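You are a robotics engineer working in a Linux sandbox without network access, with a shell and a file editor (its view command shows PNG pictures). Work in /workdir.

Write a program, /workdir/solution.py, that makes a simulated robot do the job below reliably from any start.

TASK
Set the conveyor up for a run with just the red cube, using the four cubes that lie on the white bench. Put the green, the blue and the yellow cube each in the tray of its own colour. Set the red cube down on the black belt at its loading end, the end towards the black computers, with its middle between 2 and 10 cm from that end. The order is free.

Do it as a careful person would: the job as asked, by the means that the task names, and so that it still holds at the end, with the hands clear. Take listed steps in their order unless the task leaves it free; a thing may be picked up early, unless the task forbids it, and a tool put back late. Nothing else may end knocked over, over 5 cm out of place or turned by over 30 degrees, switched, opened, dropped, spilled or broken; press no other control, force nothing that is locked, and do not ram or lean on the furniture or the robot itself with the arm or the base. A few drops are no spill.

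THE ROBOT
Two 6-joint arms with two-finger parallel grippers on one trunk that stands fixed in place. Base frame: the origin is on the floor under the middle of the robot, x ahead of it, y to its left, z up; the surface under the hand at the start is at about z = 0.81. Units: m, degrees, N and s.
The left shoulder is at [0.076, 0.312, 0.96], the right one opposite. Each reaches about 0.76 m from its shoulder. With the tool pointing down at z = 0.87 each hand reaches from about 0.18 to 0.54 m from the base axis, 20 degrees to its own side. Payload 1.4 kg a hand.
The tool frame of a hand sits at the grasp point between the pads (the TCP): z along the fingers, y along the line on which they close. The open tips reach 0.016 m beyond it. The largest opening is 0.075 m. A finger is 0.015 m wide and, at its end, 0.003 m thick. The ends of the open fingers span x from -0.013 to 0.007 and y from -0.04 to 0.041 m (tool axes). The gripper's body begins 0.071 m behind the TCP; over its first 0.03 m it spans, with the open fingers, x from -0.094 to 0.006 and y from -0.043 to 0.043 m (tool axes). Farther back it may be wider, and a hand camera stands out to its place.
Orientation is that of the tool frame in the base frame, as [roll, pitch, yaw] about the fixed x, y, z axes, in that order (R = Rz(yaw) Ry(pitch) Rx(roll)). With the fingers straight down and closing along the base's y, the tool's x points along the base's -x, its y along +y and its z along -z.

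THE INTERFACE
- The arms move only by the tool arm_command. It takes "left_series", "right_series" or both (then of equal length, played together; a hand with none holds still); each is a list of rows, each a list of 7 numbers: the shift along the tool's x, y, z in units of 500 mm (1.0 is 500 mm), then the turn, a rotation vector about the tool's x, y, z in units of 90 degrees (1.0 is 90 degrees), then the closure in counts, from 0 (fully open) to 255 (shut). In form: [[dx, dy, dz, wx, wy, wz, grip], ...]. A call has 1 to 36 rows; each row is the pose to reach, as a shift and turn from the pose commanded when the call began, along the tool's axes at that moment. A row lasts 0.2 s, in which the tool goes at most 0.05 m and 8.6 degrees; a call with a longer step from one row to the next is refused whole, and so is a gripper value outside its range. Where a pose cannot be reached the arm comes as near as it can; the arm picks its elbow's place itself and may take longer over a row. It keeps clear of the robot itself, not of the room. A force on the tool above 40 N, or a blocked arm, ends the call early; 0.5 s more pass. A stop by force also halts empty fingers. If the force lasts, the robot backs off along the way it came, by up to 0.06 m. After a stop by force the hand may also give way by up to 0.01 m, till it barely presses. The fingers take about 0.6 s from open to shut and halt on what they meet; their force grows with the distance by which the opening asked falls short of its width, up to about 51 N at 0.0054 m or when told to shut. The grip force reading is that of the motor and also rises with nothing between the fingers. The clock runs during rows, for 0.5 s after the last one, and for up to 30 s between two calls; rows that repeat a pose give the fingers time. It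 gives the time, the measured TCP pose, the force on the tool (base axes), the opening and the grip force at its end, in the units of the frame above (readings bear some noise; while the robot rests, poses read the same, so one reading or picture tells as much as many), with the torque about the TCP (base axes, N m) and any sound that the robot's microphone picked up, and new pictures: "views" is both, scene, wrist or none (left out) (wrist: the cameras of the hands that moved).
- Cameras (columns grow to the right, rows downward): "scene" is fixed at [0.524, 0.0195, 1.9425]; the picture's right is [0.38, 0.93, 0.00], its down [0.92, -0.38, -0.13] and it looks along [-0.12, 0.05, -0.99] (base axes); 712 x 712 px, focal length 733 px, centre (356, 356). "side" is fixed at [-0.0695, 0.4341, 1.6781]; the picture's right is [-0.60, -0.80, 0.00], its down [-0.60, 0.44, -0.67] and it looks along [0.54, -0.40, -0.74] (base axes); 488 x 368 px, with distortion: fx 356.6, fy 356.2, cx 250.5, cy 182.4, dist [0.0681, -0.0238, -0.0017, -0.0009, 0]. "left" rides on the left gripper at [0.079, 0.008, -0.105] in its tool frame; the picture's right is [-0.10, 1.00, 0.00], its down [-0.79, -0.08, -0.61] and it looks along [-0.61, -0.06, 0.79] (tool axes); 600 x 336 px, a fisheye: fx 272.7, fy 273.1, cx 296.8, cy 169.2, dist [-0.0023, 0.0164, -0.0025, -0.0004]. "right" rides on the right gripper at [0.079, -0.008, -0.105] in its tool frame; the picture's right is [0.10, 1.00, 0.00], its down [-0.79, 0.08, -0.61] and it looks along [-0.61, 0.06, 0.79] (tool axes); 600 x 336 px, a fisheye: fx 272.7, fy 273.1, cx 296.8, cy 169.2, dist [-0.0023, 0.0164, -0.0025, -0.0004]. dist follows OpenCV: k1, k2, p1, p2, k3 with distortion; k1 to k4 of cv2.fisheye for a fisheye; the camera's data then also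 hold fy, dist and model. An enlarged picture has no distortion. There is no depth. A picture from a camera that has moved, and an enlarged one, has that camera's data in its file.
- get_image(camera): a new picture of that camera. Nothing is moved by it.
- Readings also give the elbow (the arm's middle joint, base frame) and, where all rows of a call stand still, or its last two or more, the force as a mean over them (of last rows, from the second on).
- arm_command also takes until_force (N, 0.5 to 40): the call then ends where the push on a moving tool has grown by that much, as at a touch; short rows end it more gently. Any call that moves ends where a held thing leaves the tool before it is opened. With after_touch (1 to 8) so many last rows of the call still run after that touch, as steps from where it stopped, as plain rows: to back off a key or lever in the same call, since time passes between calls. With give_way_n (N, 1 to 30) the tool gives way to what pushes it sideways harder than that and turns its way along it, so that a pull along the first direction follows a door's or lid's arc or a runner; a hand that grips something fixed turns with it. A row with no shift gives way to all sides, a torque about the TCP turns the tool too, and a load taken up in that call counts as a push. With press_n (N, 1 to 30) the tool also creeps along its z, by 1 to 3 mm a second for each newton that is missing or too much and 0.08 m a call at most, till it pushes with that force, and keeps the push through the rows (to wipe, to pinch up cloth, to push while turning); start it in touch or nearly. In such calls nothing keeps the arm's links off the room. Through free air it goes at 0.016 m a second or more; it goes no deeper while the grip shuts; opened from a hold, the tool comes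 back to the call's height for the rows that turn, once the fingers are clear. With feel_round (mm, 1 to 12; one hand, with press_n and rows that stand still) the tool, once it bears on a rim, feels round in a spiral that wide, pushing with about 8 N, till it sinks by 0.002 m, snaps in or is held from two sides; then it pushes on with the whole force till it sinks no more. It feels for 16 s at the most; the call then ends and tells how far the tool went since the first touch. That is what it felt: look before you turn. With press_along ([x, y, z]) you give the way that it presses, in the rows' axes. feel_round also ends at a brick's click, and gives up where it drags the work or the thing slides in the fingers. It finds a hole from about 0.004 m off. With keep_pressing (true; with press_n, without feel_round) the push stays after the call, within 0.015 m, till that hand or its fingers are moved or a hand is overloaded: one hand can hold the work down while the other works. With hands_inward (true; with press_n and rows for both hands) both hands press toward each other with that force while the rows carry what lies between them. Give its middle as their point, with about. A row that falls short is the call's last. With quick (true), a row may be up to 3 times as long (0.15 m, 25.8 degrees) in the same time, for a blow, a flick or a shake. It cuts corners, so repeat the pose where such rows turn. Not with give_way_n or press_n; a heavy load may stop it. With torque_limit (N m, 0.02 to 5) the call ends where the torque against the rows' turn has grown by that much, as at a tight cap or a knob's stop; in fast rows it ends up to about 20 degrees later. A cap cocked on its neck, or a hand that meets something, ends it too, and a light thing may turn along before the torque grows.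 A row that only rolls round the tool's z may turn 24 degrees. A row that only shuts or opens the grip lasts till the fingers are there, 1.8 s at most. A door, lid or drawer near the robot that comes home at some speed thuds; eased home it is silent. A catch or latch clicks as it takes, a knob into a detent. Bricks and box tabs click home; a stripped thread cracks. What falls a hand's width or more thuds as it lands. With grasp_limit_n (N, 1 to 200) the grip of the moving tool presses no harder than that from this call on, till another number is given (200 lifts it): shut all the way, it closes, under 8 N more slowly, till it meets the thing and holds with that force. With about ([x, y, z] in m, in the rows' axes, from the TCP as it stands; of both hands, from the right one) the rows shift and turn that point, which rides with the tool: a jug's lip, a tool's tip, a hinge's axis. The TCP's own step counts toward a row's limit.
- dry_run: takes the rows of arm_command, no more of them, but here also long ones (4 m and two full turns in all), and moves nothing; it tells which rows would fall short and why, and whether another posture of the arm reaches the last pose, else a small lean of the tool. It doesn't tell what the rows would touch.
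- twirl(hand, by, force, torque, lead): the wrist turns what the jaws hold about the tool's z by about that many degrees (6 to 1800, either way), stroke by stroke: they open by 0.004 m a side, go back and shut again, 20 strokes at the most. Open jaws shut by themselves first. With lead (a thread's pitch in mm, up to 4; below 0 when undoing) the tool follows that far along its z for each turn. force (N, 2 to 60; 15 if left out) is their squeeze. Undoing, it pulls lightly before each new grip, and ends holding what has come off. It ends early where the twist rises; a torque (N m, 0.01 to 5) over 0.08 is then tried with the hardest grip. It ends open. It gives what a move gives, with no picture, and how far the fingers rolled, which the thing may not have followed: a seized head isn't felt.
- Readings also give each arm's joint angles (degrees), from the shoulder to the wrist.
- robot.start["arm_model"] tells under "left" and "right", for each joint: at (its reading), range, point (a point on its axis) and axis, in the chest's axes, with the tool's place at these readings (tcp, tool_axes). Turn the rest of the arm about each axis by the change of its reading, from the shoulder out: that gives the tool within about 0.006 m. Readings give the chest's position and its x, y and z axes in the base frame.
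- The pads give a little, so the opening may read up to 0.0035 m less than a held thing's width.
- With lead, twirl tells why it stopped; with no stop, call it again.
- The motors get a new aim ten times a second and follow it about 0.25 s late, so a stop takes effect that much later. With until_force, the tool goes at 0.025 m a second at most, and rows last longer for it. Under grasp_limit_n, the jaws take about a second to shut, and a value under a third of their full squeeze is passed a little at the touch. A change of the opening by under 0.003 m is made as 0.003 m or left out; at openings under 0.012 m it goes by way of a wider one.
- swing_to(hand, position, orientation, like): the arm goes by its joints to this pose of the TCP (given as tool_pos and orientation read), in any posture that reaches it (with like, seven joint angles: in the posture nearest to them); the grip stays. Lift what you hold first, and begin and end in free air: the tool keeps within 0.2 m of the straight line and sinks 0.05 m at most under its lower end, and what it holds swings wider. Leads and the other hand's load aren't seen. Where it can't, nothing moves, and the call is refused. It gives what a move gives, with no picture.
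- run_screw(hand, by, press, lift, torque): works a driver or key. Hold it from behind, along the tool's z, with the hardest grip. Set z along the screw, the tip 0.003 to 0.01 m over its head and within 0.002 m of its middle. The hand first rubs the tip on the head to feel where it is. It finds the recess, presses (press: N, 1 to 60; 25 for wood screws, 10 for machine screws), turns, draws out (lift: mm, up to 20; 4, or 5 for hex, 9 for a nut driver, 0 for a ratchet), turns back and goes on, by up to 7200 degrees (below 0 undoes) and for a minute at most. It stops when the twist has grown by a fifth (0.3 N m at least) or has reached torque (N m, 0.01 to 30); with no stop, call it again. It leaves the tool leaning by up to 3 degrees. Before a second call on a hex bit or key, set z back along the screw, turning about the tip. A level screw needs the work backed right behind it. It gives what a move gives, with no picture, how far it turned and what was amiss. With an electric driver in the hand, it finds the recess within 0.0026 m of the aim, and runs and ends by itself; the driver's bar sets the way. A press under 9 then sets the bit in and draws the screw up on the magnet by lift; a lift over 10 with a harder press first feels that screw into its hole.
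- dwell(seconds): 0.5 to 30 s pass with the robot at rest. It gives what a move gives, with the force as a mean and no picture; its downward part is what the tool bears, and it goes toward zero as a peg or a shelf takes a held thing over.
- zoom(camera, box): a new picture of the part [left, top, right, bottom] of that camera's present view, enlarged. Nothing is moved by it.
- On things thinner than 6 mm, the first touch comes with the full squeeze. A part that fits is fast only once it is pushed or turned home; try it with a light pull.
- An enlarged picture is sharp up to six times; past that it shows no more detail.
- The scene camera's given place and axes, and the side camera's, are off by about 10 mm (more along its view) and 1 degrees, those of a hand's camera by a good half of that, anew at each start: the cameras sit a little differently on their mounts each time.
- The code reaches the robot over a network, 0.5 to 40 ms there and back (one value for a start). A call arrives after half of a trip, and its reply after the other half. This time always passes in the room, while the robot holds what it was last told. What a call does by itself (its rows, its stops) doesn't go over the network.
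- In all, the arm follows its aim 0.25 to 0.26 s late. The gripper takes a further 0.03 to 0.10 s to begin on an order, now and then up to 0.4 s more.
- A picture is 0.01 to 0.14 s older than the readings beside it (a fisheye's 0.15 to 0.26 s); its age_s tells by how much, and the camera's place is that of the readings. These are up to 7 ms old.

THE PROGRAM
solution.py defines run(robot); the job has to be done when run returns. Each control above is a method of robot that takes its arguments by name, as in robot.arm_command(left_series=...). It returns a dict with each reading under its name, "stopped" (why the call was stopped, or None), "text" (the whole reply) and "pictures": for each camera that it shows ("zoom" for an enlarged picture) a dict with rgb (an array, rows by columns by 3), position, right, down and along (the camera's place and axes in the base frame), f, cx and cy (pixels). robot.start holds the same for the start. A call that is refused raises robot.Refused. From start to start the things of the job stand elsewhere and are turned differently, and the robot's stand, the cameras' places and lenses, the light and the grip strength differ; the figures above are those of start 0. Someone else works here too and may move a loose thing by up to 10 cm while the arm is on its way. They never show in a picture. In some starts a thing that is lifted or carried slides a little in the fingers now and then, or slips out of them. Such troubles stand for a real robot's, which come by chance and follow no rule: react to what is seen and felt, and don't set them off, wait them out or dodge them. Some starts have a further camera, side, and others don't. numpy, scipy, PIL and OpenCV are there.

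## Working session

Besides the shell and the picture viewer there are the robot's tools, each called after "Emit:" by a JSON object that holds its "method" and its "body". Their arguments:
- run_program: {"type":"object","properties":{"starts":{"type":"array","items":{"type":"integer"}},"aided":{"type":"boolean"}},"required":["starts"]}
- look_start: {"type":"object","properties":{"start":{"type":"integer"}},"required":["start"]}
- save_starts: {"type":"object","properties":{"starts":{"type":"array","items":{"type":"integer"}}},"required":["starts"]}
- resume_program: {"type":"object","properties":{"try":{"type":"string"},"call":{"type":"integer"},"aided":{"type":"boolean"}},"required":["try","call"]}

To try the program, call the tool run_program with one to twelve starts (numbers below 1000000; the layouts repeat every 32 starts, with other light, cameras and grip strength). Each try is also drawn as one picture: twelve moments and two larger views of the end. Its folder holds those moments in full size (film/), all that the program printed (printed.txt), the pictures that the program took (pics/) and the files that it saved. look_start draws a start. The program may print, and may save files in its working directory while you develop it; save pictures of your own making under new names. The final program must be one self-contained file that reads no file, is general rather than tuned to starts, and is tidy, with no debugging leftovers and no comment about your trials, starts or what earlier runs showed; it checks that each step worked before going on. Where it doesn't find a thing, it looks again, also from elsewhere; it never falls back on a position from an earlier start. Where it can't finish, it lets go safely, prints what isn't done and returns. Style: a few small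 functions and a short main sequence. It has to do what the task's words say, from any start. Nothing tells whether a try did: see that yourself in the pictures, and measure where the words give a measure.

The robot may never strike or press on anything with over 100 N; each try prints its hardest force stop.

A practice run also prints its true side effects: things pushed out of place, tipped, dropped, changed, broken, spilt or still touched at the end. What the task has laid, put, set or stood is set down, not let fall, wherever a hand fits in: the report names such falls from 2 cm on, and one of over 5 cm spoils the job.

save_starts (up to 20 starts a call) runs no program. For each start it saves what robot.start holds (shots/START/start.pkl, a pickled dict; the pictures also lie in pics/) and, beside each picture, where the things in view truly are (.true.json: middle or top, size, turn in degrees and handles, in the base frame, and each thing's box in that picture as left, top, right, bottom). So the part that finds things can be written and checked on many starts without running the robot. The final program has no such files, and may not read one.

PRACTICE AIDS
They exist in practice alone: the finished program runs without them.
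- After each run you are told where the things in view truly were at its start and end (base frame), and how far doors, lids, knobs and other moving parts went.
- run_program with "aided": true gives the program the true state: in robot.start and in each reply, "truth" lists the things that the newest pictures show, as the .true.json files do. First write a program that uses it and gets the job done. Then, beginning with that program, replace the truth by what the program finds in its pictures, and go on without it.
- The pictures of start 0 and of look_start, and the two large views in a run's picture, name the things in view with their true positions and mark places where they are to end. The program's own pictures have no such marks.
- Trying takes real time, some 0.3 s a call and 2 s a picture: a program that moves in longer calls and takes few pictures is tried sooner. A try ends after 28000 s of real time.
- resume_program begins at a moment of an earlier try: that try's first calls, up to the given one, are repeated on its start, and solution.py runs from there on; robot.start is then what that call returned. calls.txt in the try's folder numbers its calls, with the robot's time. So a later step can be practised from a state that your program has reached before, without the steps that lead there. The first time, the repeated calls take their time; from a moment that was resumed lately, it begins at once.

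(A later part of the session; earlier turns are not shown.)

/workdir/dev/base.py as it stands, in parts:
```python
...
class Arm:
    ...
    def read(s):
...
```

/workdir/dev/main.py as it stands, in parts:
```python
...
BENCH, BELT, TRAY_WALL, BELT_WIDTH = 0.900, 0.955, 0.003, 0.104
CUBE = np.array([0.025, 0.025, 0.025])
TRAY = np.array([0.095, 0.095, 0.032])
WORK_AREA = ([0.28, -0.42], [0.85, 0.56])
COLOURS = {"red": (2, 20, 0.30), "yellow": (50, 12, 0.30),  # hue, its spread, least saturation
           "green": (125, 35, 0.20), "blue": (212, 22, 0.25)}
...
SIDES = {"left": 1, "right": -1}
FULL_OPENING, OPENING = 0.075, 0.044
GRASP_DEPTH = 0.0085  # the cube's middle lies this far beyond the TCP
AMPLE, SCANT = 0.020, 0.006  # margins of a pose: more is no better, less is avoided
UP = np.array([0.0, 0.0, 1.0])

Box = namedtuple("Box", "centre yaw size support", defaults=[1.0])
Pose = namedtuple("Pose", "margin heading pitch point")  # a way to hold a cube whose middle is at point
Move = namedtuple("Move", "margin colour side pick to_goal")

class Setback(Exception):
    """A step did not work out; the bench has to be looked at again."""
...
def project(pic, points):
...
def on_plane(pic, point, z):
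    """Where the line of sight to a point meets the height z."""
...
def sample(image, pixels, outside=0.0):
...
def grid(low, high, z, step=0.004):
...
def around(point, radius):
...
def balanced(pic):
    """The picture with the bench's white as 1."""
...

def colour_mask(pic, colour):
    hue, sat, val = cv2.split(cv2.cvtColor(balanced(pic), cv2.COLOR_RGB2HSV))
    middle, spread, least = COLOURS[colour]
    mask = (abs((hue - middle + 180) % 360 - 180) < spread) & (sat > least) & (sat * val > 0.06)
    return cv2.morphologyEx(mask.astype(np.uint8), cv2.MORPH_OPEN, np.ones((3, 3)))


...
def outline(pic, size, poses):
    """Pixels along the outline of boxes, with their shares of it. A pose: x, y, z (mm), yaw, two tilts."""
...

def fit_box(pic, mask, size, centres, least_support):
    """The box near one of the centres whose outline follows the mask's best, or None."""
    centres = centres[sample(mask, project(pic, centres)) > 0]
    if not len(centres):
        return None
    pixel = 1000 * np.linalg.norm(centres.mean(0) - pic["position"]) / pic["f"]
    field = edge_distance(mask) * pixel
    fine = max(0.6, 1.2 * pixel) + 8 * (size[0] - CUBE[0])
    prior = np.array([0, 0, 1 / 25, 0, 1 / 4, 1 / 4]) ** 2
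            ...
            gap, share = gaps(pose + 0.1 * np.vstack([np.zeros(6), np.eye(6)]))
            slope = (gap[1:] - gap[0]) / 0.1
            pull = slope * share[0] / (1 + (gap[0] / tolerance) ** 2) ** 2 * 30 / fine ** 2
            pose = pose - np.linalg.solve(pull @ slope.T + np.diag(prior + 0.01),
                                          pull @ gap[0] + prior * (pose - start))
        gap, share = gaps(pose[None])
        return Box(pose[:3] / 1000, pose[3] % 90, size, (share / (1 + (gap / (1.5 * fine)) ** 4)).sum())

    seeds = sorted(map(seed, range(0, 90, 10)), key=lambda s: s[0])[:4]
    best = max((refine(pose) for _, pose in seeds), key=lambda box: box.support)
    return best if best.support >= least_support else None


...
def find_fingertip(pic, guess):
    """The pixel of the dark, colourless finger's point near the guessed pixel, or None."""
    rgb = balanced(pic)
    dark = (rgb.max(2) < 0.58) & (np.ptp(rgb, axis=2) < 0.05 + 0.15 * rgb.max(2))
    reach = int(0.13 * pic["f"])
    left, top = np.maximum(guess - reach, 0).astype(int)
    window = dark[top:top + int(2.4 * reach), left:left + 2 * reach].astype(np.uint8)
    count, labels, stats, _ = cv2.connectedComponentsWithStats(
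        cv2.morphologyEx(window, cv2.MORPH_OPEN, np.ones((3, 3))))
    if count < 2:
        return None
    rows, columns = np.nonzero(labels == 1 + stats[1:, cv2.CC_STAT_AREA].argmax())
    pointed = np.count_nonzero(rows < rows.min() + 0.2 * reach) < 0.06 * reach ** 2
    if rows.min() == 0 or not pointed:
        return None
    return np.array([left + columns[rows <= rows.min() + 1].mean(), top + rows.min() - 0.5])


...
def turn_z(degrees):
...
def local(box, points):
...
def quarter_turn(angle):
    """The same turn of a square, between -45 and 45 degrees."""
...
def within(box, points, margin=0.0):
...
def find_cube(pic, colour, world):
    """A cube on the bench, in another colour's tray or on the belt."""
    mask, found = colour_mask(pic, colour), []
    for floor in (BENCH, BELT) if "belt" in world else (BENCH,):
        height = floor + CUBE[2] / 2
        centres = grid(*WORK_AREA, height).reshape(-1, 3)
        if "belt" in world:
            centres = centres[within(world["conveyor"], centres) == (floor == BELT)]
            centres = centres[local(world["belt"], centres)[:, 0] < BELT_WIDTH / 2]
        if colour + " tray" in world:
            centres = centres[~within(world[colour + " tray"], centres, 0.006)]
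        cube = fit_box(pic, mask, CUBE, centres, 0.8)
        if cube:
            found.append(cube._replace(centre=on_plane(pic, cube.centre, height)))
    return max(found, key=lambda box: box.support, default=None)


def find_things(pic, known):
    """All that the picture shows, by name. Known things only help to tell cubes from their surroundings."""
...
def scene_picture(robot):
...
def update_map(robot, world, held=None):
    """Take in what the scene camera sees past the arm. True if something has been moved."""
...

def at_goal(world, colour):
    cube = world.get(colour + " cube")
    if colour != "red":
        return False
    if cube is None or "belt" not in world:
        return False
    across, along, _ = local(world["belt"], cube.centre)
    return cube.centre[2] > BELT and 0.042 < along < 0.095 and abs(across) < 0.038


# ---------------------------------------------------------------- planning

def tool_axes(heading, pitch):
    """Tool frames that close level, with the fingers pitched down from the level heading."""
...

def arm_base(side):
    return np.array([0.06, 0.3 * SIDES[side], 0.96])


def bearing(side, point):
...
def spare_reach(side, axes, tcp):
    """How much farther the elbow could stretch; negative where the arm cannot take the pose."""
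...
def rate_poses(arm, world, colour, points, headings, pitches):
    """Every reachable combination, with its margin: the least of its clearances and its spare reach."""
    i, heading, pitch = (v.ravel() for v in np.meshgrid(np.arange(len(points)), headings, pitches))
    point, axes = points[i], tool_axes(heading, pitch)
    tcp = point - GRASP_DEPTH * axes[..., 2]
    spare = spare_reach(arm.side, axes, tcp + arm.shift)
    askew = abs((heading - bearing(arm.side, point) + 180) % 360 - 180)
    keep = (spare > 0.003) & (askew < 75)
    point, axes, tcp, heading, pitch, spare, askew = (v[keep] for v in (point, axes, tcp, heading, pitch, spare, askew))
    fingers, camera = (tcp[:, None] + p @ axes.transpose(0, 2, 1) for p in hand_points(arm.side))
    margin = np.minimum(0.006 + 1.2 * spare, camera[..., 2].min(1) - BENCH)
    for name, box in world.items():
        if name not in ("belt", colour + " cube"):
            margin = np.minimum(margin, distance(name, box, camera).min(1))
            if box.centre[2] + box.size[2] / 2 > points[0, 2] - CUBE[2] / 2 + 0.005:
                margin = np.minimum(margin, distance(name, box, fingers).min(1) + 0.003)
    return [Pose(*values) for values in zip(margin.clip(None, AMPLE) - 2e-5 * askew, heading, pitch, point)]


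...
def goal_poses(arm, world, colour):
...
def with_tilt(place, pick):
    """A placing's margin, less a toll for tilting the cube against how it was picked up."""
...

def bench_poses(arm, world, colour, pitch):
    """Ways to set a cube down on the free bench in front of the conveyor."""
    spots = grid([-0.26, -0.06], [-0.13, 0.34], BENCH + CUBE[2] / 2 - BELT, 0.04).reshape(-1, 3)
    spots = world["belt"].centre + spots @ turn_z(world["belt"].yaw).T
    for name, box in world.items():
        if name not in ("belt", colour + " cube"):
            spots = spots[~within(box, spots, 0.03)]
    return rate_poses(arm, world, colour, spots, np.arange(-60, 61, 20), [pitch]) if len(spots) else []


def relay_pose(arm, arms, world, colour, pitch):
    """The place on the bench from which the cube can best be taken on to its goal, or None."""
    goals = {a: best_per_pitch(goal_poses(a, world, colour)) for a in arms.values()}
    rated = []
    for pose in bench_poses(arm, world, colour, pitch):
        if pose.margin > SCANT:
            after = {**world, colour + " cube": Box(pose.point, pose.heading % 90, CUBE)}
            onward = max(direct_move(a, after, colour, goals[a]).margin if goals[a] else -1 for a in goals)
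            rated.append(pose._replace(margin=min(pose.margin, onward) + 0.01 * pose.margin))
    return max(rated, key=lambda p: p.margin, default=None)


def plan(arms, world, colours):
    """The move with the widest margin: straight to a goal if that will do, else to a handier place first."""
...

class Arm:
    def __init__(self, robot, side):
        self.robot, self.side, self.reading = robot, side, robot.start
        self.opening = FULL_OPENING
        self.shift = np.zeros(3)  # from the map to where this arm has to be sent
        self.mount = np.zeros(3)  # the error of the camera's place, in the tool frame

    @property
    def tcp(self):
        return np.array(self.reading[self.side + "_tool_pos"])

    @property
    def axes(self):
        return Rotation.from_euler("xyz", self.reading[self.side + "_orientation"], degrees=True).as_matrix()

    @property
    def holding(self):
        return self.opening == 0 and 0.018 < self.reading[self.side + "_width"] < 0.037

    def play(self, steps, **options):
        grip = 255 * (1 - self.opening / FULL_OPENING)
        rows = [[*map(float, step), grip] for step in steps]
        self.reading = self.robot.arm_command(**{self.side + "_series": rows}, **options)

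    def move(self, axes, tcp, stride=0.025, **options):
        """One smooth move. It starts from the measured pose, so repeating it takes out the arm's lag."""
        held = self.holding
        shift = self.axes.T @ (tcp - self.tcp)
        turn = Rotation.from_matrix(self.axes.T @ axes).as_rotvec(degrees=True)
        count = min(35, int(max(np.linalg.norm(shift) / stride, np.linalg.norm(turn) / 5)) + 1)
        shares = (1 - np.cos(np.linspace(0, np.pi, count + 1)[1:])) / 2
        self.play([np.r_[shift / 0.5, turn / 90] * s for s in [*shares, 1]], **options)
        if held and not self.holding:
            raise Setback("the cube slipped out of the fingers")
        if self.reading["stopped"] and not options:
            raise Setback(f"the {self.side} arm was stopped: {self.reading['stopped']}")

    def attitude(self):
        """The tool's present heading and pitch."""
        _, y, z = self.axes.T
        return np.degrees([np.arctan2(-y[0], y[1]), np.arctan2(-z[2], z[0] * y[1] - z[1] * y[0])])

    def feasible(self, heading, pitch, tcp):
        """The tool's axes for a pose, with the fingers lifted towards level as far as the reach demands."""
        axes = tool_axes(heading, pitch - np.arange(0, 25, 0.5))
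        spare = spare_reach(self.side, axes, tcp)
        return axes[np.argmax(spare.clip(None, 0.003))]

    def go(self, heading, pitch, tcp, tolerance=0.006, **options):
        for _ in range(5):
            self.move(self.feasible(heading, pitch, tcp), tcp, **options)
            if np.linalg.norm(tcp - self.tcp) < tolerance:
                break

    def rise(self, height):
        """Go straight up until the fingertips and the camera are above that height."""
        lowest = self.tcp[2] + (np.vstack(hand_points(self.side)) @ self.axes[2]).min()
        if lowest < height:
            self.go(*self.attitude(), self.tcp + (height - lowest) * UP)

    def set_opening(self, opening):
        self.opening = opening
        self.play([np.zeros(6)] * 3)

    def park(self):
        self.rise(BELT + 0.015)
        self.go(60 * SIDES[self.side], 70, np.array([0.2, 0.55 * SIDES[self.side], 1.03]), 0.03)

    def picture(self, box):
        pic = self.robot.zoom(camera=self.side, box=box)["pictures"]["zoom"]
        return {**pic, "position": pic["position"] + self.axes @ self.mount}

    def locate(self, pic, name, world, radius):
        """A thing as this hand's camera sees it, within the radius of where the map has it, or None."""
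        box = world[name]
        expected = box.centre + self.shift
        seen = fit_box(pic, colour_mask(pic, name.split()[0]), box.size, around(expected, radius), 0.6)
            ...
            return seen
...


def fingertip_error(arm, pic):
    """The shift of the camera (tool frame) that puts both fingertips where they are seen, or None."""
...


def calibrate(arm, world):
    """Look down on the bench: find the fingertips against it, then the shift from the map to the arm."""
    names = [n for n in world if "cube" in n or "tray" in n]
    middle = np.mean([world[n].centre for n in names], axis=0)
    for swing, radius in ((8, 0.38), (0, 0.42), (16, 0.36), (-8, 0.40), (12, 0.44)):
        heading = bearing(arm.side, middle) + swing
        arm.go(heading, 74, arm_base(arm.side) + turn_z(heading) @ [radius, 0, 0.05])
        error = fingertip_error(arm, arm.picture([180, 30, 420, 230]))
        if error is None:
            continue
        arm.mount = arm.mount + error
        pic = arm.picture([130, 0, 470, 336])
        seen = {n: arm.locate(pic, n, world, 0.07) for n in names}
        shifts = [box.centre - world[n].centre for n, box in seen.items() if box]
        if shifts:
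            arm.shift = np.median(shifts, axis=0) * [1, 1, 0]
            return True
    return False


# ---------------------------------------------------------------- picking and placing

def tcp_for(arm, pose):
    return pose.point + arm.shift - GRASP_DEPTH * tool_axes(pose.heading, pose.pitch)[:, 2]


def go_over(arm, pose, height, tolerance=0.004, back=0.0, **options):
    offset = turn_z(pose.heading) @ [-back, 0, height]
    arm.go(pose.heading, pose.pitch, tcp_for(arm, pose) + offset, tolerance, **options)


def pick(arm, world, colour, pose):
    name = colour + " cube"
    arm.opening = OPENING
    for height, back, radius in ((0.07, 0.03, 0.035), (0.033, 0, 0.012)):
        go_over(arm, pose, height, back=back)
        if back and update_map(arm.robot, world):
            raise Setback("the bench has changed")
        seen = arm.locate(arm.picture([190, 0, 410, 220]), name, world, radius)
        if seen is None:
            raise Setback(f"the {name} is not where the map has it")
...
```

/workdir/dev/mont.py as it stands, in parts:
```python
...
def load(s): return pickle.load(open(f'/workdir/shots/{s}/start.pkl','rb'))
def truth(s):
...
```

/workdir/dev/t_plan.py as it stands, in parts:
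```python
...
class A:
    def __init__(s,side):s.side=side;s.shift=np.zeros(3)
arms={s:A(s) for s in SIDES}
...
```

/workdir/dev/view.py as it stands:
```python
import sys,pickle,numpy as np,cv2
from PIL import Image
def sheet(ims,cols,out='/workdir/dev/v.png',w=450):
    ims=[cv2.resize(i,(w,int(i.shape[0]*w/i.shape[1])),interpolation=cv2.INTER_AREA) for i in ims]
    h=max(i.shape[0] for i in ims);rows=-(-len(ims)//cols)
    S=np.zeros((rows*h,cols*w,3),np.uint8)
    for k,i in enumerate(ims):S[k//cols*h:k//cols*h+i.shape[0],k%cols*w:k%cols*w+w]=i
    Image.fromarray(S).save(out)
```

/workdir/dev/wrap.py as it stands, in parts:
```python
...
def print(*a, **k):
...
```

```bash
cd /workdir/dev; cat > t_fit.py <<'E'
from main import *
import pickle
from view import sheet
L={e[0]:e for e in pickle.load(open('/workdir/runs/005_start0/log.pkl','rb'))}
r=L[64][4];axes=Rotation.from_euler('xyz',r['left_orientation'],degrees=True).as_matrix()
pic=dict(L[65][4]['pictures']['zoom']);pic['position']=pic['position']+axes@[ 0.0015,-0.0025,-0.0058]
print(pic.get('age_s'),pic['f'])
m=colour_mask(pic,'red')
exp=np.array([0.4339,-0.0366,0.9125])
ims=[]
for rad in (0.012,0.02,0.035):
    b=fit_box(pic,m,CUBE,around(exp,rad),0.3);print(rad,b)
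    im=pic['rgb'].copy();im[m>0]//=2
    px,sh=outline(pic,CUBE,np.array([[*(b.centre*1000),b.yaw,0,0]]))
    for p,s in zip(px[0],sh[0]):
        if s>0:cv2.circle(im,tuple(map(int,p)),3,(0,255,0),-1)
    px,sh=outline(pic,CUBE,np.array([[*(exp*1000),28,0,0]]))
    for p,s in zip(px[0],sh[0]):
        if s>0:cv2.circle(im,tuple(map(int,p)),2,(0,0,255),-1)
    ims.append(im)
sheet(ims,3)
E
python t_fit.py
```

```text
0.163 605.8
0.012 Box(centre=array([ 0.44973393, -0.02476997,  0.90598588]), yaw=np.float64(42.07396031468555), size=array([0.025, 0.025, 0.025]), support=np.float64(0.9016321125917456))
0.02 Box(centre=array([ 0.44975872, -0.02475738,  0.90597683]), yaw=np.float64(42.089208892601974), size=array([0.025, 0.025, 0.025]), support=np.float64(0.9015760757914979))
0.035 Box(centre=array([ 0.44820928, -0.02554084,  0.90662163]), yaw=np.float64(41.08796183020346), size=array([0.025, 0.025, 0.025]), support=np.float64(0.9073591271392105))
```

View /workdir/dev/v.png

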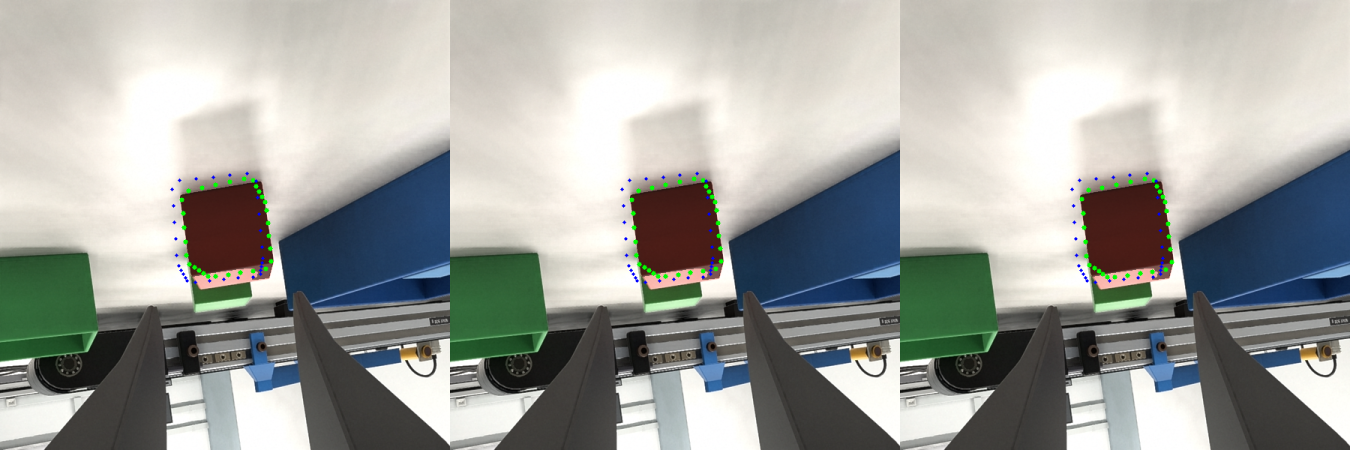

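```bash
cd /workdir/dev; cat > t_sat.py <<'E'
from main import *
import pickle,sys
from view import sheet
ims=[]
for run,ns in (('005_start0',(62,65,139,21)),('005_start3',(21,24,92,123))):
    L={e[0]:e for e in pickle.load(open(f'/workdir/runs/{run}/log.pkl','rb'))}
    for n in ns:
        pic=L[n][4]['pictures']['zoom']
        hue,sat,val=cv2.split(cv2.cvtColor(balanced(pic),cv2.COLOR_RGB2HSV))
        o=pic['rgb'].copy()
        o[(sat>0.08)&(sat<=0.13)]=(0,255,255);o[(sat>0.13)&(sat<=0.2)]=(255,0,255);o[(sat>0.2)&(sat<0.3)]=(255,255,0)
        o[sat*val<0.06]=pic['rgb'][sat*val<0.06]
        ims.append(o)
sheet(ims,4,w=350)
E
python t_sat.py
```

```text
(no output)
```

View /workdir/dev/v.png

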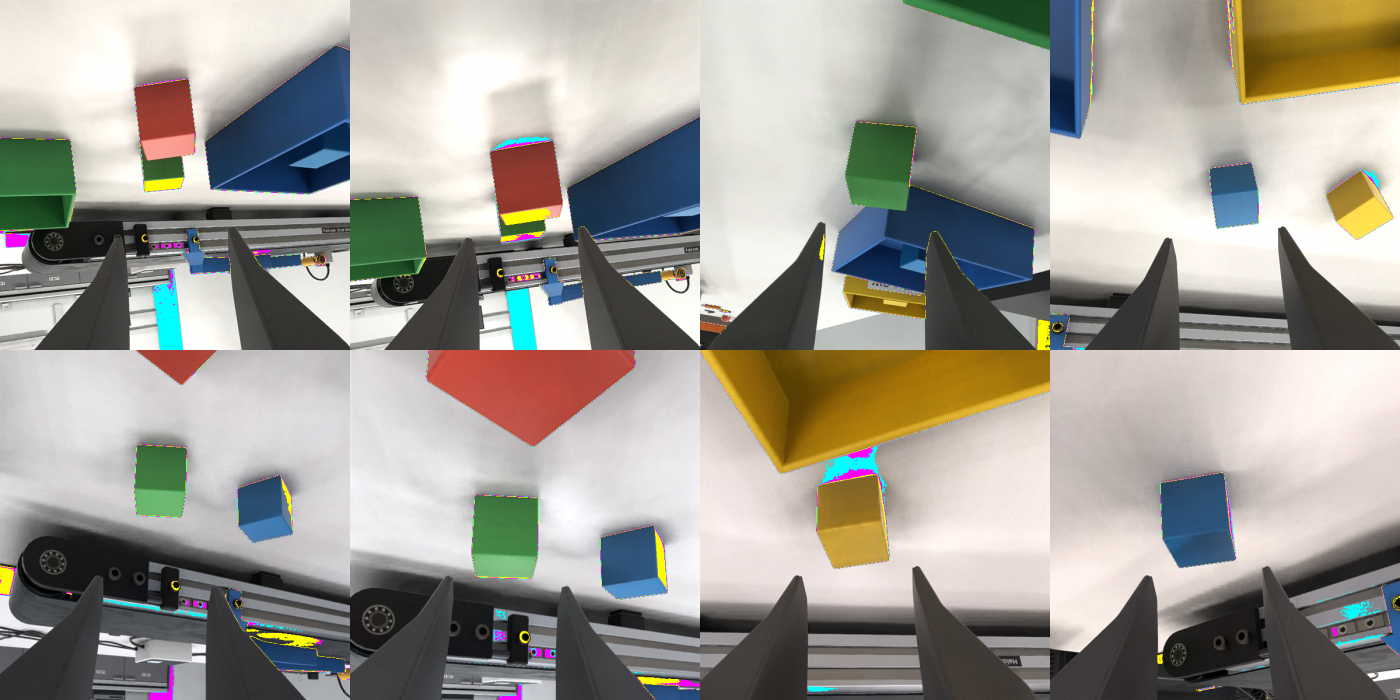

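```bash
cd /workdir/dev; cat > t_light.py <<'E'
from main import *
from mont import load
import pickle
R={c:[] for c in ('green','blue','yellow')}
def stats(pic,w,c):
    rgb=balanced(pic);t=w[c+' tray'];q=w[c+' cube']
    g=grid([-.04,-.04],[.041,.041],0,0.002).reshape(-1,3)
    out=[]
    for f in (rgb.min(2),rgb.mean(2),np.median(rgb,axis=2),rgb.min(2)/rgb.max(2).clip(0.01)):
        f=np.float32(f)
        tv=sample(f,project(pic,t.centre+g@turn_z(t.yaw).T))
        cv=sample(f,project(pic,q.centre+[0,0,0.0125]+0.2*g@turn_z(q.yaw).T))
        m=np.median(tv);out+=[np.percentile(tv,97)/m,np.percentile(cv,10)/m]
    return out
for s in range(40):
    pic=load(s)['pictures']['scene'];w=find_things(pic,{})
    for c in R:
        if c+' tray' in w and w[c+' tray'].support>0.95 and c+' cube' in w:R[c].append(stats(pic,w,c))
np.set_printoptions(precision=2,suppress=True,linewidth=200)
for c in R:print(c,len(R[c]),'\n',np.percentile(R[c],[0,10,50,90,100],axis=0))
E
python t_light.py
```

```text
green 33 
 [[1.14 1.51 1.18 1.46 1.17 1.33 1.06 1.01]
 [1.15 1.67 1.19 1.54 1.18 1.42 1.07 1.06]
 [1.19 1.81 1.23 1.7  1.21 1.61 1.09 1.1 ]
 [1.27 1.98 1.27 1.78 1.26 1.7  1.1  1.17]
 [1.3  2.03 1.29 1.81 1.31 1.73 1.1  1.2 ]]
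blue 38 
 [[1.1  1.23 1.17 1.35 1.17 1.49 1.1  0.97]
 [1.13 1.36 1.18 1.42 1.19 1.54 1.11 1.01]
 [1.18 1.53 1.2  1.49 1.22 1.64 1.13 1.13]
 [1.21 1.72 1.23 1.56 1.24 1.72 1.15 1.23]
 [1.27 1.79 1.26 1.6  1.28 1.75 1.19 1.24]]
yellow 21 
 [[1.1  1.5  1.17 1.33 1.19 1.34 1.13 1.14]
 [1.12 1.57 1.19 1.36 1.21 1.35 1.14 1.25]
 [1.17 1.81 1.21 1.41 1.23 1.4  1.18 1.38]
 [1.31 1.99 1.24 1.49 1.26 1.48 1.28 1.55]
 [1.44 2.29 1.26 1.51 1.27 1.5  1.31 1.75]]
```

```bash
cd /workdir/dev; cat > t_light2.py <<'E'
from main import *
from mont import load,truth
import pickle
from view import sheet
def cube_mask(pic,colour):
    light=np.median(balanced(pic),axis=2)*colour_mask(pic,colour)
    width=int(0.04*pic['f']/np.linalg.norm(pic['position']-[0.5,0,BENCH]))
    ground=cv2.morphologyEx(light,cv2.MORPH_OPEN,cv2.getStructuringElement(cv2.MORPH_ELLIPSE,(width,width)))
    return cv2.morphologyEx(np.uint8(light>1.2*ground),cv2.MORPH_OPEN,np.ones((3,3)))
np.set_printoptions(precision=2,suppress=True,linewidth=200)
T=[];F=[];D=[]
for s in range(40):
    pic=load(s)['pictures']['scene'];w=find_things(pic,{})
    for c in COLOURS:
        m=cube_mask(pic,c);g=grid(*WORK_AREA,BENCH+0.0125).reshape(-1,3)
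        g=g[~within(w['conveyor'],g)&(local(w['belt'],g)[:,0]<0.05)]
        b=fit_box(pic,m,CUBE,g,0)
        T.append(b.support);D.append(np.linalg.norm(on_plane(pic,b.centre,0.9125)-w[c+' cube'].centre)*1000)
        b=fit_box(pic,m,CUBE,g[~within(w[c+' cube'],g,0.015)],0)
        F.append(b.support if b else 0)
print(np.sort(T)[:8],np.sort(D)[-8:],np.sort(F)[-8:])
ims=[]
for run in ('005_start0','005_start3'):
    L=pickle.load(open(f'/workdir/runs/{run}/log.pkl','rb'))
    pic=[e for e in L if e[1]=='get_image' and e[2]=='scene_picture'][-1][4]['pictures']['scene']
    im=pic['rgb'].copy()
    for c in COLOURS:
        m=cube_mask(pic,c);g=grid(*WORK_AREA,BENCH+0.0125).reshape(-1,3)
        b=fit_box(pic,m,CUBE,g,0);print(run,c,b and (b.centre,round(b.yaw),round(b.support,2)));im[m>0]=(255,0,255)
    ims.append(im)
sheet(ims,2,w=712)
E
python t_light2.py
```

```text
[0.96 0.98 0.98 0.98 0.98 0.98 0.99 0.99] [0.   0.   0.   0.   0.   0.   0.   0.27] [0.7  0.7  0.71 0.73 0.75 0.77 0.78 0.78]
005_start0 red (array([ 0.7 , -0.  ,  0.95]), 60, np.float64(0.99))
005_start0 yellow (array([0.4 , 0.2 , 0.91]), 20, np.float64(0.98))
005_start0 green (array([ 0.53, -0.11,  0.92]), 7, np.float64(0.98))
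005_start0 blue (array([0.44, 0.06, 0.91]), 87, np.float64(0.94))
005_start3 red (array([ 0.71, -0.  ,  0.96]), 22, np.float64(0.99))
005_start3 yellow (array([0.48, 0.26, 0.92]), 21, np.float64(0.96))
005_start3 green (array([ 0.53, -0.18,  0.91]), 9, np.float64(0.61))
005_start3 blue (array([0.43, 0.08, 0.91]), 5, np.float64(1.0))
```

View /workdir/dev/v.png

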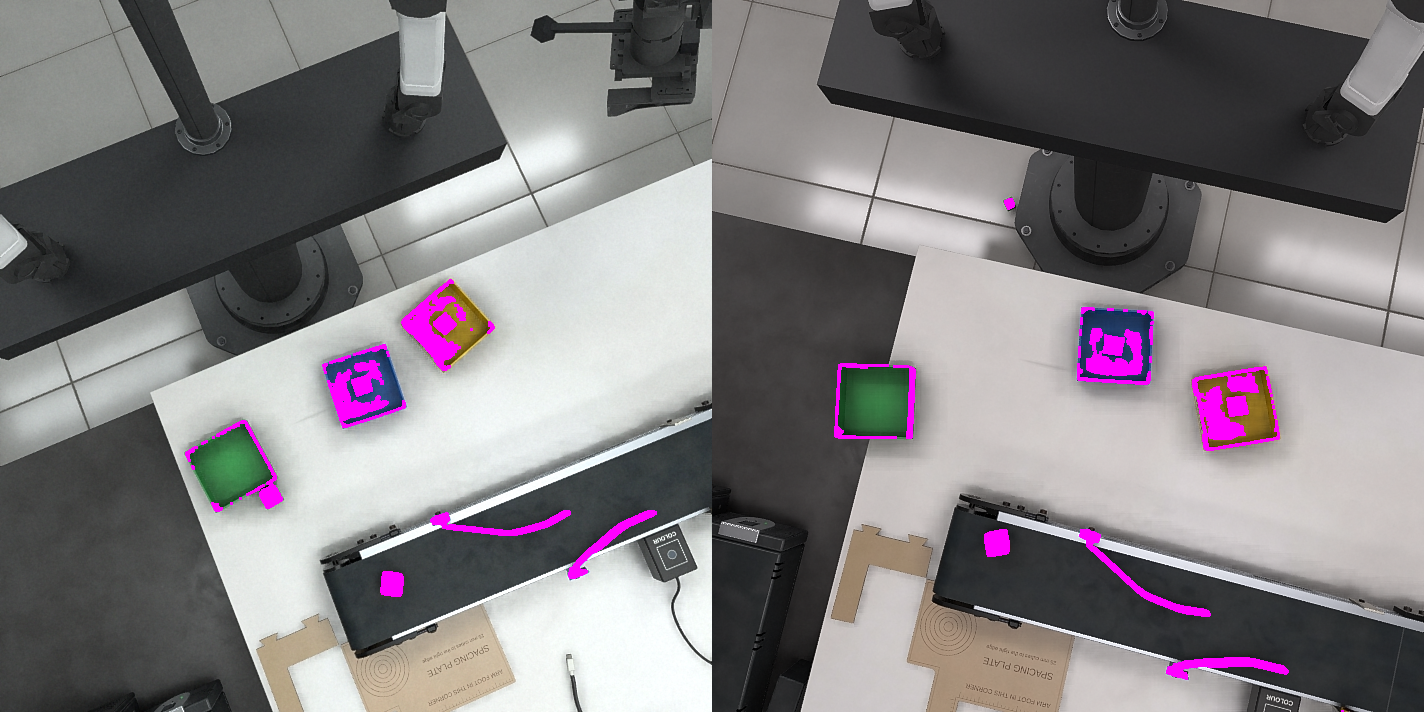

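```bash
cd /workdir/dev; cp main.py main_v1.py; python - <<'E'
s=open('main.py').read()
def rep(a,b,new):
    global s
    i=s.index(a);j=s.index(b,i) if b else len(s)
    s=s[:i]+new+s[j:]
def sub(a,new):
    global s
    assert s.count(a)==1,(a,s.count(a))
    s=s.replace(a,new)

sub('''GRASP_DEPTH = 0.0085  # the cube's middle lies this far beyond the TCP
''','''GRASP_DEPTH, GRASP_LIFT = 0.0085, 0.003  # a held cube's middle lies this far beyond the TCP, and lower by this
TRAVEL = 0.07  # how high a cube is carried over the surface that it leaves or goes to
''')
sub('''UP = np.array([0.0, 0.0, 1.0])
''','''UP = np.array([0.0, 0.0, 1.0])

# Parts of a hand camera's view (pixels).
FINGERTIP_VIEW, CUBE_VIEW, WIDE_VIEW = [180, 30, 420, 230], [190, 0, 410, 220], [110, 0, 490, 336]
''')
sub('''    mask = (abs((hue - middle + 180) % 360 - 180) < spread) & (sat > least) & (sat * val > 0.06)
    return cv2.morphologyEx(mask.astype(np.uint8), cv2.MORPH_OPEN, np.ones((3, 3)))
''','''    vivid = (sat * val > 0.15) | (sat > least) & (sat * val > 0.06)
    return cleaned(vivid & (abs((hue - middle + 180) % 360 - 180) < spread))


def cube_mask(pic, colour, tray):
    """A colour without the tray of that colour, which is darker than its cube."""
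    mask = colour_mask(pic, colour)
    if tray:
        corners = tray.centre + list(itertools.product((-0.5, 0.5), repeat=3)) * (TRAY + 0.002) @ turn_z(tray.yaw).T
        cover = cv2.fillConvexPoly(np.zeros_like(mask), cv2.convexHull(np.int32(project(pic, corners).round())), 1)
        light = np.median(balanced(pic), axis=2)
        if (cover & mask).any():
            mask[(cover > 0) & (light < 1.3 * np.median(light[cover & mask > 0]))] = 0
    return cleaned(mask)
''')
sub('''def colour_mask(pic, colour):''','''def cleaned(mask):
    return cv2.morphologyEx(mask.astype(np.uint8), cv2.MORPH_OPEN, np.ones((3, 3)))


def colour_mask(pic, colour):''')
sub('''    window = dark[top:top + int(2.4 * reach), left:left + 2 * reach].astype(np.uint8)
    count, labels, stats, _ = cv2.connectedComponentsWithStats(
        cv2.morphologyEx(window, cv2.MORPH_OPEN, np.ones((3, 3))))
''','''    window = dark[top:top + int(2.4 * reach), left:left + 2 * reach]
    count, labels, stats, _ = cv2.connectedComponentsWithStats(cleaned(window))
''')
sub('def fit_box(pic, mask, size, centres, least_support):','def fit_box(pic, mask, size, centres, least_support, yaws=range(0, 90, 10)):')
sub('map(seed, range(0, 90, 10))','map(seed, yaws)')
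sub('''    """A cube on the bench, in another colour's tray or on the belt."""
    mask, found = colour_mask(pic, colour), []''','''    """A cube on the bench, in a tray or on the belt."""
    mask, found = cube_mask(pic, colour, world.get(colour + " tray")), []''')
sub('''        if colour + " tray" in world:
            centres = centres[~within(world[colour + " tray"], centres, 0.006)]
''','')
rep('def at_goal(','# ---------------------------------------------------------------- planning','''def goal_of(colour):
    return "belt" if colour == "red" else colour + " tray"


def in_view(world, colour):
    return colour + " cube" in world and goal_of(colour) in world


def at_goal(world, colour):
    if not in_view(world, colour):
        return False
    cube, goal = world[colour + " cube"], world[goal_of(colour)]
    if colour != "red":
        return within(goal, cube.centre, -CUBE[0] / 3)
    across, along, _ = local(goal, cube.centre)
    return cube.centre[2] > BELT and 0.04 < along < 0.093 and abs(across) < 0.036


''')
sub('''    tcp = point - GRASP_DEPTH * axes[..., 2]
    spare''','''    tcp = grasp_point(point, axes)
    spare''')
sub('''def arm_base(side):''','''def grasp_point(middle, axes):
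    return middle - GRASP_DEPTH * axes[..., 2] + GRASP_LIFT * UP


def arm_base(side):''')
sub('''    return [Pose(*values) for values in zip(margin.clip(None, AMPLE) - 2e-5 * askew, heading, pitch, point)]
''','''    margin = margin.clip(None, AMPLE) - 2e-5 * askew
    for failed in arm.failed:
        margin -= 0.005 * ((np.linalg.norm(point - failed.point, axis=1) < 0.012)
                           & (abs(heading - failed.heading) < 20) & (abs(pitch - failed.pitch) < 12))
    return [Pose(*values) for values in zip(margin, heading, pitch, point)]
''')
rep('def bench_poses(','def relay_pose','''def bench_poses(arm, world, colour, pitch):
    """Ways to set a cube down on the free bench in front of the conveyor."""
    spots = grid([-0.26, -0.06], [-0.13, 0.34], BENCH + CUBE[2] / 2 - BELT, 0.04).reshape(-1, 3)
    spots = world["belt"].centre + spots @ turn_z(world["belt"].yaw).T
    for name, box in world.items():
        if name not in ("belt", colour + " cube"):
            spots = spots[~within(box, spots, 0.03)]
    return rate_poses(arm, world, colour, spots, np.arange(-60, 61, 20), [pitch]) if len(spots) else []


''')
rep('class Arm:','def fingertip_error','''class Arm:
    def __init__(self, robot, side):
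        self.robot, self.side, self.reading = robot, side, robot.start
        self.opening = FULL_OPENING
        self.shift = np.zeros(3)  # from the map to where this arm has to be sent
        self.mount = np.zeros(3)  # the error of the camera's place, in the tool frame
        self.failed = []  # poses that did not work

    @property
    def tcp(self):
        return np.array(self.reading[self.side + "_tool_pos"])

    @property
    def axes(self):
        return Rotation.from_euler("xyz", self.reading[self.side + "_orientation"], degrees=True).as_matrix()

    @property
    def holding(self):
        return self.opening == 0 and 0.018 < self.reading[self.side + "_width"] < 0.037

    def play(self, steps, **options):
        held, grip = self.holding, 255 * (1 - self.opening / FULL_OPENING)
        rows = [[*map(float, step), grip] for step in steps]
        self.reading = self.robot.arm_command(**{self.side + "_series": rows}, **options)
        if held and not self.holding:
            raise Setback("the cube slipped out of the fingers")
        if self.reading["stopped"]:
            raise Setback(f"the {self.side} arm was stopped: {self.reading['stopped']}")

    def move(self, axes, tcp, stride):
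        """One smooth move. It starts from the measured pose, so repeating it takes out the arm's lag."""
        shift = self.axes.T @ (tcp - self.tcp)
        turn = Rotation.from_matrix(self.axes.T @ axes).as_rotvec(degrees=True)
        count = min(35, int(max(np.linalg.norm(shift) / stride, np.linalg.norm(turn) / 5)) + 3)
        shares = (1 - np.cos(np.linspace(0, np.pi, count + 1)[1:])) / 2
        self.play([np.r_[shift / 0.5, turn / 90] * s for s in [*shares, 1]])

    def go(self, heading, pitch, tcp, tolerance=0.01, stride=0.02):
        """Go to a pose, with the fingers lifted towards level as far as the reach demands."""
        axes = tool_axes(heading, pitch - np.arange(0, 25, 0.5))
        axes = axes[np.argmax(spare_reach(self.side, axes, tcp).clip(None, 0.003))]
        for _ in range(4):
            self.move(axes, tcp, stride)
            if np.linalg.norm(tcp - self.tcp) < tolerance:
                break

    def rise(self, height):
        """Go straight up until the TCP is at that height."""
        if self.tcp[2] < height - 0.01:
            _, y, z = self.axes.T
            heading, pitch = np.degrees([np.arctan2(-y[0], y[1]), np.arctan2(-z[2], z[0] * y[1] - z[1] * y[0])])
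            self.go(heading, pitch, np.r_[self.tcp[:2], height], stride=0.01)

    def press_down(self):
        """Creep down until what the hand holds bears lightly on something."""
        self.play([np.zeros(6)] * 22, press_n=2, press_along=[float(v) for v in -self.axes[2]])

    def set_opening(self, opening, lift=0.0):
        if lift:
            self.play([np.r_[self.axes[2] * lift / 0.5, 0, 0, 0]] * 2)
        self.opening = opening
        self.play([np.zeros(6)] * 3)

    def park(self):
        self.rise(BENCH + TRAVEL + 0.02)
        self.opening = FULL_OPENING
        self.go(60 * SIDES[self.side], 70, np.array([0.2, 0.55 * SIDES[self.side], 1.03]), 0.03, 0.03)

    def picture(self, box):
        pic = self.robot.zoom(camera=self.side, box=box)["pictures"]["zoom"]
        return {**pic, "position": pic["position"] + self.axes @ self.mount}

    def locate(self, pic, name, world, radius):
        """A thing as this hand's camera sees it, within the radius of where the map has it, or None."""
        box = world[name]
        expected = box.centre + self.shift
        mask = colour_mask(pic, name.split()[0])
        seen = fit_box(pic, mask, box.size, around(expected, radius), 0.55, box.yaw + np.arange(-10, 11, 5))
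        if seen and np.linalg.norm(seen.centre - expected) < radius + 0.02:
            return seen if abs(quarter_turn(seen.yaw - box.yaw)) < 12 else None
        return None

    def lookouts(self):
        """Take one pose after another from which the camera looks down on the bench."""
        for swing, radius in ((6, 0.40), (-8, 0.43), (20, 0.40), (0, 0.46), (-22, 0.40)):
            heading = bearing(self.side, np.mean(WORK_AREA, axis=0)) + swing * SIDES[self.side]
            self.go(heading, 74, arm_base(self.side) + turn_z(heading) @ [radius, 0, 0.05], 0.02, 0.03)
            yield


''')
rep('def calibrate(',None,'''def calibrate(arm, world):
    """Look down on the bench: find the fingertips against it, then the shift from the map to the arm."""
    for _ in arm.lookouts():
        error = fingertip_error(arm, arm.picture(FINGERTIP_VIEW))
        if error is None:
            continue
        arm.mount = arm.mount + error
        pic = arm.picture(WIDE_VIEW)
        seen = {n: arm.locate(pic, n, world, 0.07) for n in world if "cube" in n or "tray" in n}
        shifts = [box.centre - world[n].centre for n, box in seen.items() if box and box.support > 0.8]
        if shifts:
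            arm.shift = np.median(shifts, axis=0) * [1, 1, 0]
            return True
    return False


def map_bench(robot, arms):
    """The scene camera's map; what that misses is looked for with the hands' cameras."""
    world = find_things(scene_picture(robot), {})
    for arm in arms.values():
        if all(in_view(world, colour) for colour in COLOURS):
            break
        for _ in arm.lookouts():
            known = {n: box._replace(centre=box.centre + arm.shift * [1, 1, 0]) for n, box in world.items()}
            for name, box in find_things(arm.picture(WIDE_VIEW), known).items():
                world.setdefault(name, box._replace(centre=box.centre - arm.shift * [1, 1, 0]))
        arm.park()
        world.update(find_things(scene_picture(robot), world))
    return world


# ---------------------------------------------------------------- picking and placing

def tcp_for(arm, pose):
    return grasp_point(pose.point + arm.shift, tool_axes(pose.heading, pose.pitch))


def go_over(arm, pose, height, back=0.0, **options):
    arm.go(pose.heading, pose.pitch, tcp_for(arm, pose) + turn_z(pose.heading) @ [-back, 0, height], **options)


def aim_at_cube(arm, world, name, radius):
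    seen = arm.locate(arm.picture(CUBE_VIEW), name, world, radius)
    if seen is None:
        raise Setback(f"the {name} is not seen where the map has it")
    arm.shift = seen.centre - world[name].centre


def pick(arm, world, colour, pose):
    name = colour + " cube"
    arm.opening = OPENING
    go_over(arm, pose, TRAVEL, back=0.03)
    if update_map(arm.robot, world):
        raise Setback("the bench has changed")
    aim_at_cube(arm, world, name, 0.035)
    go_over(arm, pose, 0.035, tolerance=0.008, stride=0.008)
    aim_at_cube(arm, world, name, 0.012)
    go_over(arm, pose, 0.022, tolerance=0.005, stride=0.004)
    go_over(arm, pose, 0, tolerance=0.003, stride=0.004)
    if np.linalg.norm(tcp_for(arm, pose) - arm.tcp) > 0.008:
        raise Setback(f"the hand did not get to the {name}")
    arm.set_opening(0)
    if not arm.holding:
        raise Setback(f"the fingers missed the {name}")
    go_over(arm, pose, TRAVEL, stride=0.01)


def aim_at_tray(arm, world, name, pose):
    """Look for the tray under the hand, if need be from farther back. False if it has been moved."""
    seen = arm.locate(arm.picture(WIDE_VIEW), name, world, 0.11)
    if seen is None:
        go_over(arm, pose, 0.1, back=0.1)
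        seen = arm.locate(arm.picture(WIDE_VIEW), name, world, 0.11)
        if seen is None:
            raise Setback(f"the {name} is not seen near where the map has it")
        go_over(arm, pose, TRAVEL)
    step = (seen.centre - arm.shift - world[name].centre) * [1, 1, 0]
    if np.linalg.norm(step) < 0.025:
        arm.shift = arm.shift + step
        return True
    print(f"the {name} has been moved")
    world[name] = seen._replace(centre=world[name].centre + step)
    return False


def line_up(arm, world, colour, pose):
    """Bring the held cube just over the pose. False if the map has changed on the way."""
    tray = colour + " tray"
    into_tray = tray in world and within(world[tray], pose.point)
    arm.rise(tcp_for(arm, pose)[2] + TRAVEL - 0.01)
    go_over(arm, pose, TRAVEL, back=0.035)
    if update_map(arm.robot, world, held=colour + " cube") or into_tray and not aim_at_tray(arm, world, tray, pose):
        return False
    go_over(arm, pose, 0.045, tolerance=0.008, stride=0.008)
    return not into_tray or aim_at_tray(arm, world, tray, pose)


def touch_down(arm, pose):
    """Lower the cube till it bears on something. True if that is at the right height."""
    go_over(arm, pose, 0.033, tolerance=0.005, stride=0.004)
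    go_over(arm, pose, 0.012, tolerance=1, stride=0.004)
    arm.press_down()
    return abs(arm.tcp[2] - tcp_for(arm, pose)[2]) < 0.018


def place(arm, world, colour, choose):
    """Carry the held cube to the pose that choose() gives on the current map, and set it down."""
    for _ in range(5):
        pose = choose()
        if pose is None:
            break
        if not line_up(arm, world, colour, pose):
            continue
        if touch_down(arm, pose):
            arm.set_opening(OPENING, lift=0.004)
            go_over(arm, pose, 0.045, stride=0.008)
            go_over(arm, pose, TRAVEL + 0.01, back=0.03, tolerance=0.02)
            return
        arm.failed.append(pose)
    raise Setback(f"the {colour} cube could not be set down there")


def carry_out(move, arms, world):
    """Pick a cube and place it. Should that fail with the cube in the hand, put it back on the bench."""
    arm, colour = arms[move.side], move.colour

    def goal():
        return max(goal_poses(arm, world, colour), key=lambda p: with_tilt(p, move.pick), default=None)

    def relay():
        return relay_pose(arm, arms, world, colour, move.pick.pitch)

    def aside():
        return max(bench_poses(arm, world, colour, move.pick.pitch), key=lambda p: p.margin, default=move.pick)

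    try:
        pick(arm, world, colour, move.pick)
        place(arm, world, colour, goal if move.to_goal else relay)
    except Setback as setback:
        print(setback)
        arm.failed.append(move.pick)
        if arm.holding:
            place(arm, world, colour, aside)
    arm.park()


def run(robot):
    arms = {side: Arm(robot, side) for side in SIDES}
    for arm in arms.values():
        arm.park()
    world = map_bench(robot, arms)
    for arm in arms.values():
        calibrate(arm, world)
        arm.park()
    for _ in range(14):
        world = map_bench(robot, arms)
        todo = [c for c in COLOURS if in_view(world, c) and not at_goal(world, c)]
        move = todo and plan(arms, world, todo)
        if not move:
            break
        carry_out(move, arms, world)
    for colour in COLOURS:
        if not at_goal(world, colour):
            print(f"NOT DONE: the {colour} cube is not seen at its goal, the {goal_of(colour)}")
''')
open('main.py','w').write(s)
E
sed -i 's/s.shift=np.zeros(3)/s.shift=np.zeros(3);s.failed=[]/' t_plan.py
cat > t_light2.py <<'E'
from main import *
from mont import load,truth
import pickle
np.set_printoptions(precision=2,suppress=True,linewidth=200)
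T=[];D=[];F=[];TT=[]
for s in range(40):
    pic=load(s)['pictures']['scene'];w=find_things(pic,{});t=truth(s)
    names=[n for n in w if n in t]
    if len(names)<7:print(s,'missing',names)
    e=np.array([w[n].centre-t[n]['centre'] for n in names])[:,:2];D.append(np.linalg.norm(e-np.median(e,0),axis=1).max()*1000)
    TT+=[w[n].support for n in names if 'tray' in n]
    for c in COLOURS:
        m=cube_mask(pic,c,w.get(c+' tray'));g=grid(*WORK_AREA,BENCH+0.0125).reshape(-1,3)
        g=g[~within(w['conveyor'],g)&(local(w['belt'],g)[:,0]<0.05)]
        T.append(w[c+' cube'].support)
        b=fit_box(pic,m,CUBE,g[~within(w[c+' cube'],g,0.015)],0)
        F.append(b.support if b else 0)
print(np.sort(T)[:8],np.sort(TT)[:8],np.sort(D)[-8:],np.sort(F)[-8:])
for run in ('005_start0','005_start3'):
    L=pickle.load(open(f'/workdir/runs/{run}/log.pkl','rb'))
    pic=[e for e in L if e[1]=='get_image' and e[2]=='scene_picture'][-1][4]['pictures']['scene']
    w=find_things(pic,{});print({c:(round(float(w[c+' cube'].support),2),bool(at_goal(w,c))) for c in COLOURS if c+' cube' in w})
E
python t_light2.py; python t_fit.py; python t_plan.py | head -32
```

```text
[0.97 0.98 0.99 0.99 0.99 0.99 0.99 0.99] [0.75 0.77 0.78 0.79 0.82 0.86 0.86 0.87] [ 4.76  5.35  6.95  7.14  7.73  8.59 10.06 13.17] [0.35 0.36 0.37 0.38 0.41 0.43 0.49 0.55]
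{'red': (1.0, True), 'yellow': (0.98, True), 'green': (1.0, False), 'blue': (0.99, True)}
{'red': (1.0, True), 'yellow': (0.99, True), 'blue': (1.0, True)}
0.163 605.8
0.012 Box(centre=array([ 0.43541328, -0.03281208,  0.91413348]), yaw=np.float64(28.768916816082964), size=array([0.025, 0.025, 0.025]), support=np.float64(0.999869903530212))
0.02 Box(centre=array([ 0.43541375, -0.03281171,  0.91413327]), yaw=np.float64(28.769514726344973), size=array([0.025, 0.025, 0.025]), support=np.float64(0.9998704628963202))
0.035 Box(centre=array([ 0.43540074, -0.03282175,  0.91413899]), yaw=np.float64(28.75308264622938), size=array([0.025, 0.025, 0.025]), support=np.float64(0.9998517240752681))
0  bl(80:19 80:18) rl(42:19 25:20) yl(84:19 84:17) gr(52:13 52:16) 1.7s
1  rr(42:20 25:20) br(56:20 66:18) yl(54:20 66:18) gr(50:18 50:16) 1.3s
2  rr(42:19 20:20) gr(56:20 66:18) yl(54:16 54:17) bl(58:19 66:18) 1.3s
3  yl(66:20 66:17) gr(52:20 52:17) bl(56:20 66:17) rr(42:19 20:17) 1.2s
4  yl(70:19 70:18) bl(74:19 74:17) gr(58:20 62:17) rr(42:19 20:16) 1.1s
5  rr(46:20 25:20) yl(58:19 66:18) bl(48:16 48:16) gr(64:20 66:18) 1.4s
6  yl(62:19 66:17) bl(52:13 52:16) gl(58:20 66:18) rl(52:17 20:19) 1.4s
7  yl(68:19 68:18) bl(60:20 66:18) gr(48:19 48:16) rr(42:20 20:17) 1.4s
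8  bl(68:20 68:17) gr(52:20 66:18) yl(72:16 72:18) rr(42:20 20:17) 1.2s
9  rr(42:19 33:20) gr(68:20 68:18) yl(84:19 84:18) bl(74:20 74:17) 1.7s
10  yl(64:20 66:17) bl(58:20 66:18) gr(48:19 48:16) rr(52:17 20:17) 1.3s
11  rr(42:20 25:20) yl(64:20 66:17) gr(62:20 62:17) br(60:19 66:17) 1.3s
12  rr(42:19 33:20) yl(76:19 76:18) bl(72:20 72:17) gr(58:20 66:18) 1.7s
13  yl(72:20 72:18) rr(48:18 25:20) gr(58:19 66:18) br(56:20 66:17) 1.5s
14  rr(42:20 25:20) gr(58:19 66:18) yl(58:20 66:17) br(50:20 50:16) 1.4s
15  bl(64:17 66:17) rr(42:19 20:17) yl(50:15 50:16) gl(48:16 38:14) 1.0s
16  yl(68:19 68:18) rr(42:19 20:20) gr(62:20 66:18) bl(56:20 66:18) 1.3s
17  rr(42:19 23:20) bl(50:20 50:16) gr(54:20 54:16) yl(54:18 66:17) 1.2s
18  bl(62:19 66:17) yl(52:16 66:18) gr(44:16 48:16) rr(42:19 20:17) 1.1s
19  rr(42:20 25:20) gr(52:19 66:17) bl(52:20 52:16) yl(52:18 66:17) 1.4s
20  bl(64:20 66:17) yl(62:19 66:17) gl(48:16 48:16) rr(42:20 20:17) 1.3s
21  gl(56:20 56:16) rl(42:20 20:19) yl(68:10 68:17) bl(64:20 66:17) 1.1s
22  yl(60:19 66:17) rr(52:19 20:20) gr(52:20 52:16) bl(52:14 66:17) 1.3s
23  rr(42:19 24:20) gr(58:20 66:18) yl(60:20 66:17) br(50:19 50:15) 1.2s
24  br(58:18 66:18) yl(58:19 66:17) rr(42:19 22:18) gr(62:9 62:17) 1.1s
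25  bl(70:19 70:18) yl(70:19 70:18) gl(56:19 56:16) rr(52:16 20:17) 1.2s
26  gr(68:20 68:18) yl(66:19 66:17) rr(50:19 25:20) bl(52:13 52:16) 1.5s
27  rr(42:19 25:20) yl(64:20 66:17) br(54:19 66:18) gr(54:19 66:17) 1.3s
28  yl(58:19 66:17) bl(56:17 66:18) gr(46:18 48:16) rr(42:16 20:17) 1.2s
29  yl(60:17 66:18) bl(52:19 66:17) gr(50:19 50:16) rr(52:14 20:17) 1.1s
30  rr(42:20 25:20) yl(68:20 68:18) gr(56:19 66:18) br(48:19 48:15) 1.2s
31  yl(64:19 66:17) bl(60:20 66:18) gr(44:16 48:15) rl(38:8 20:19) 1.1s
```

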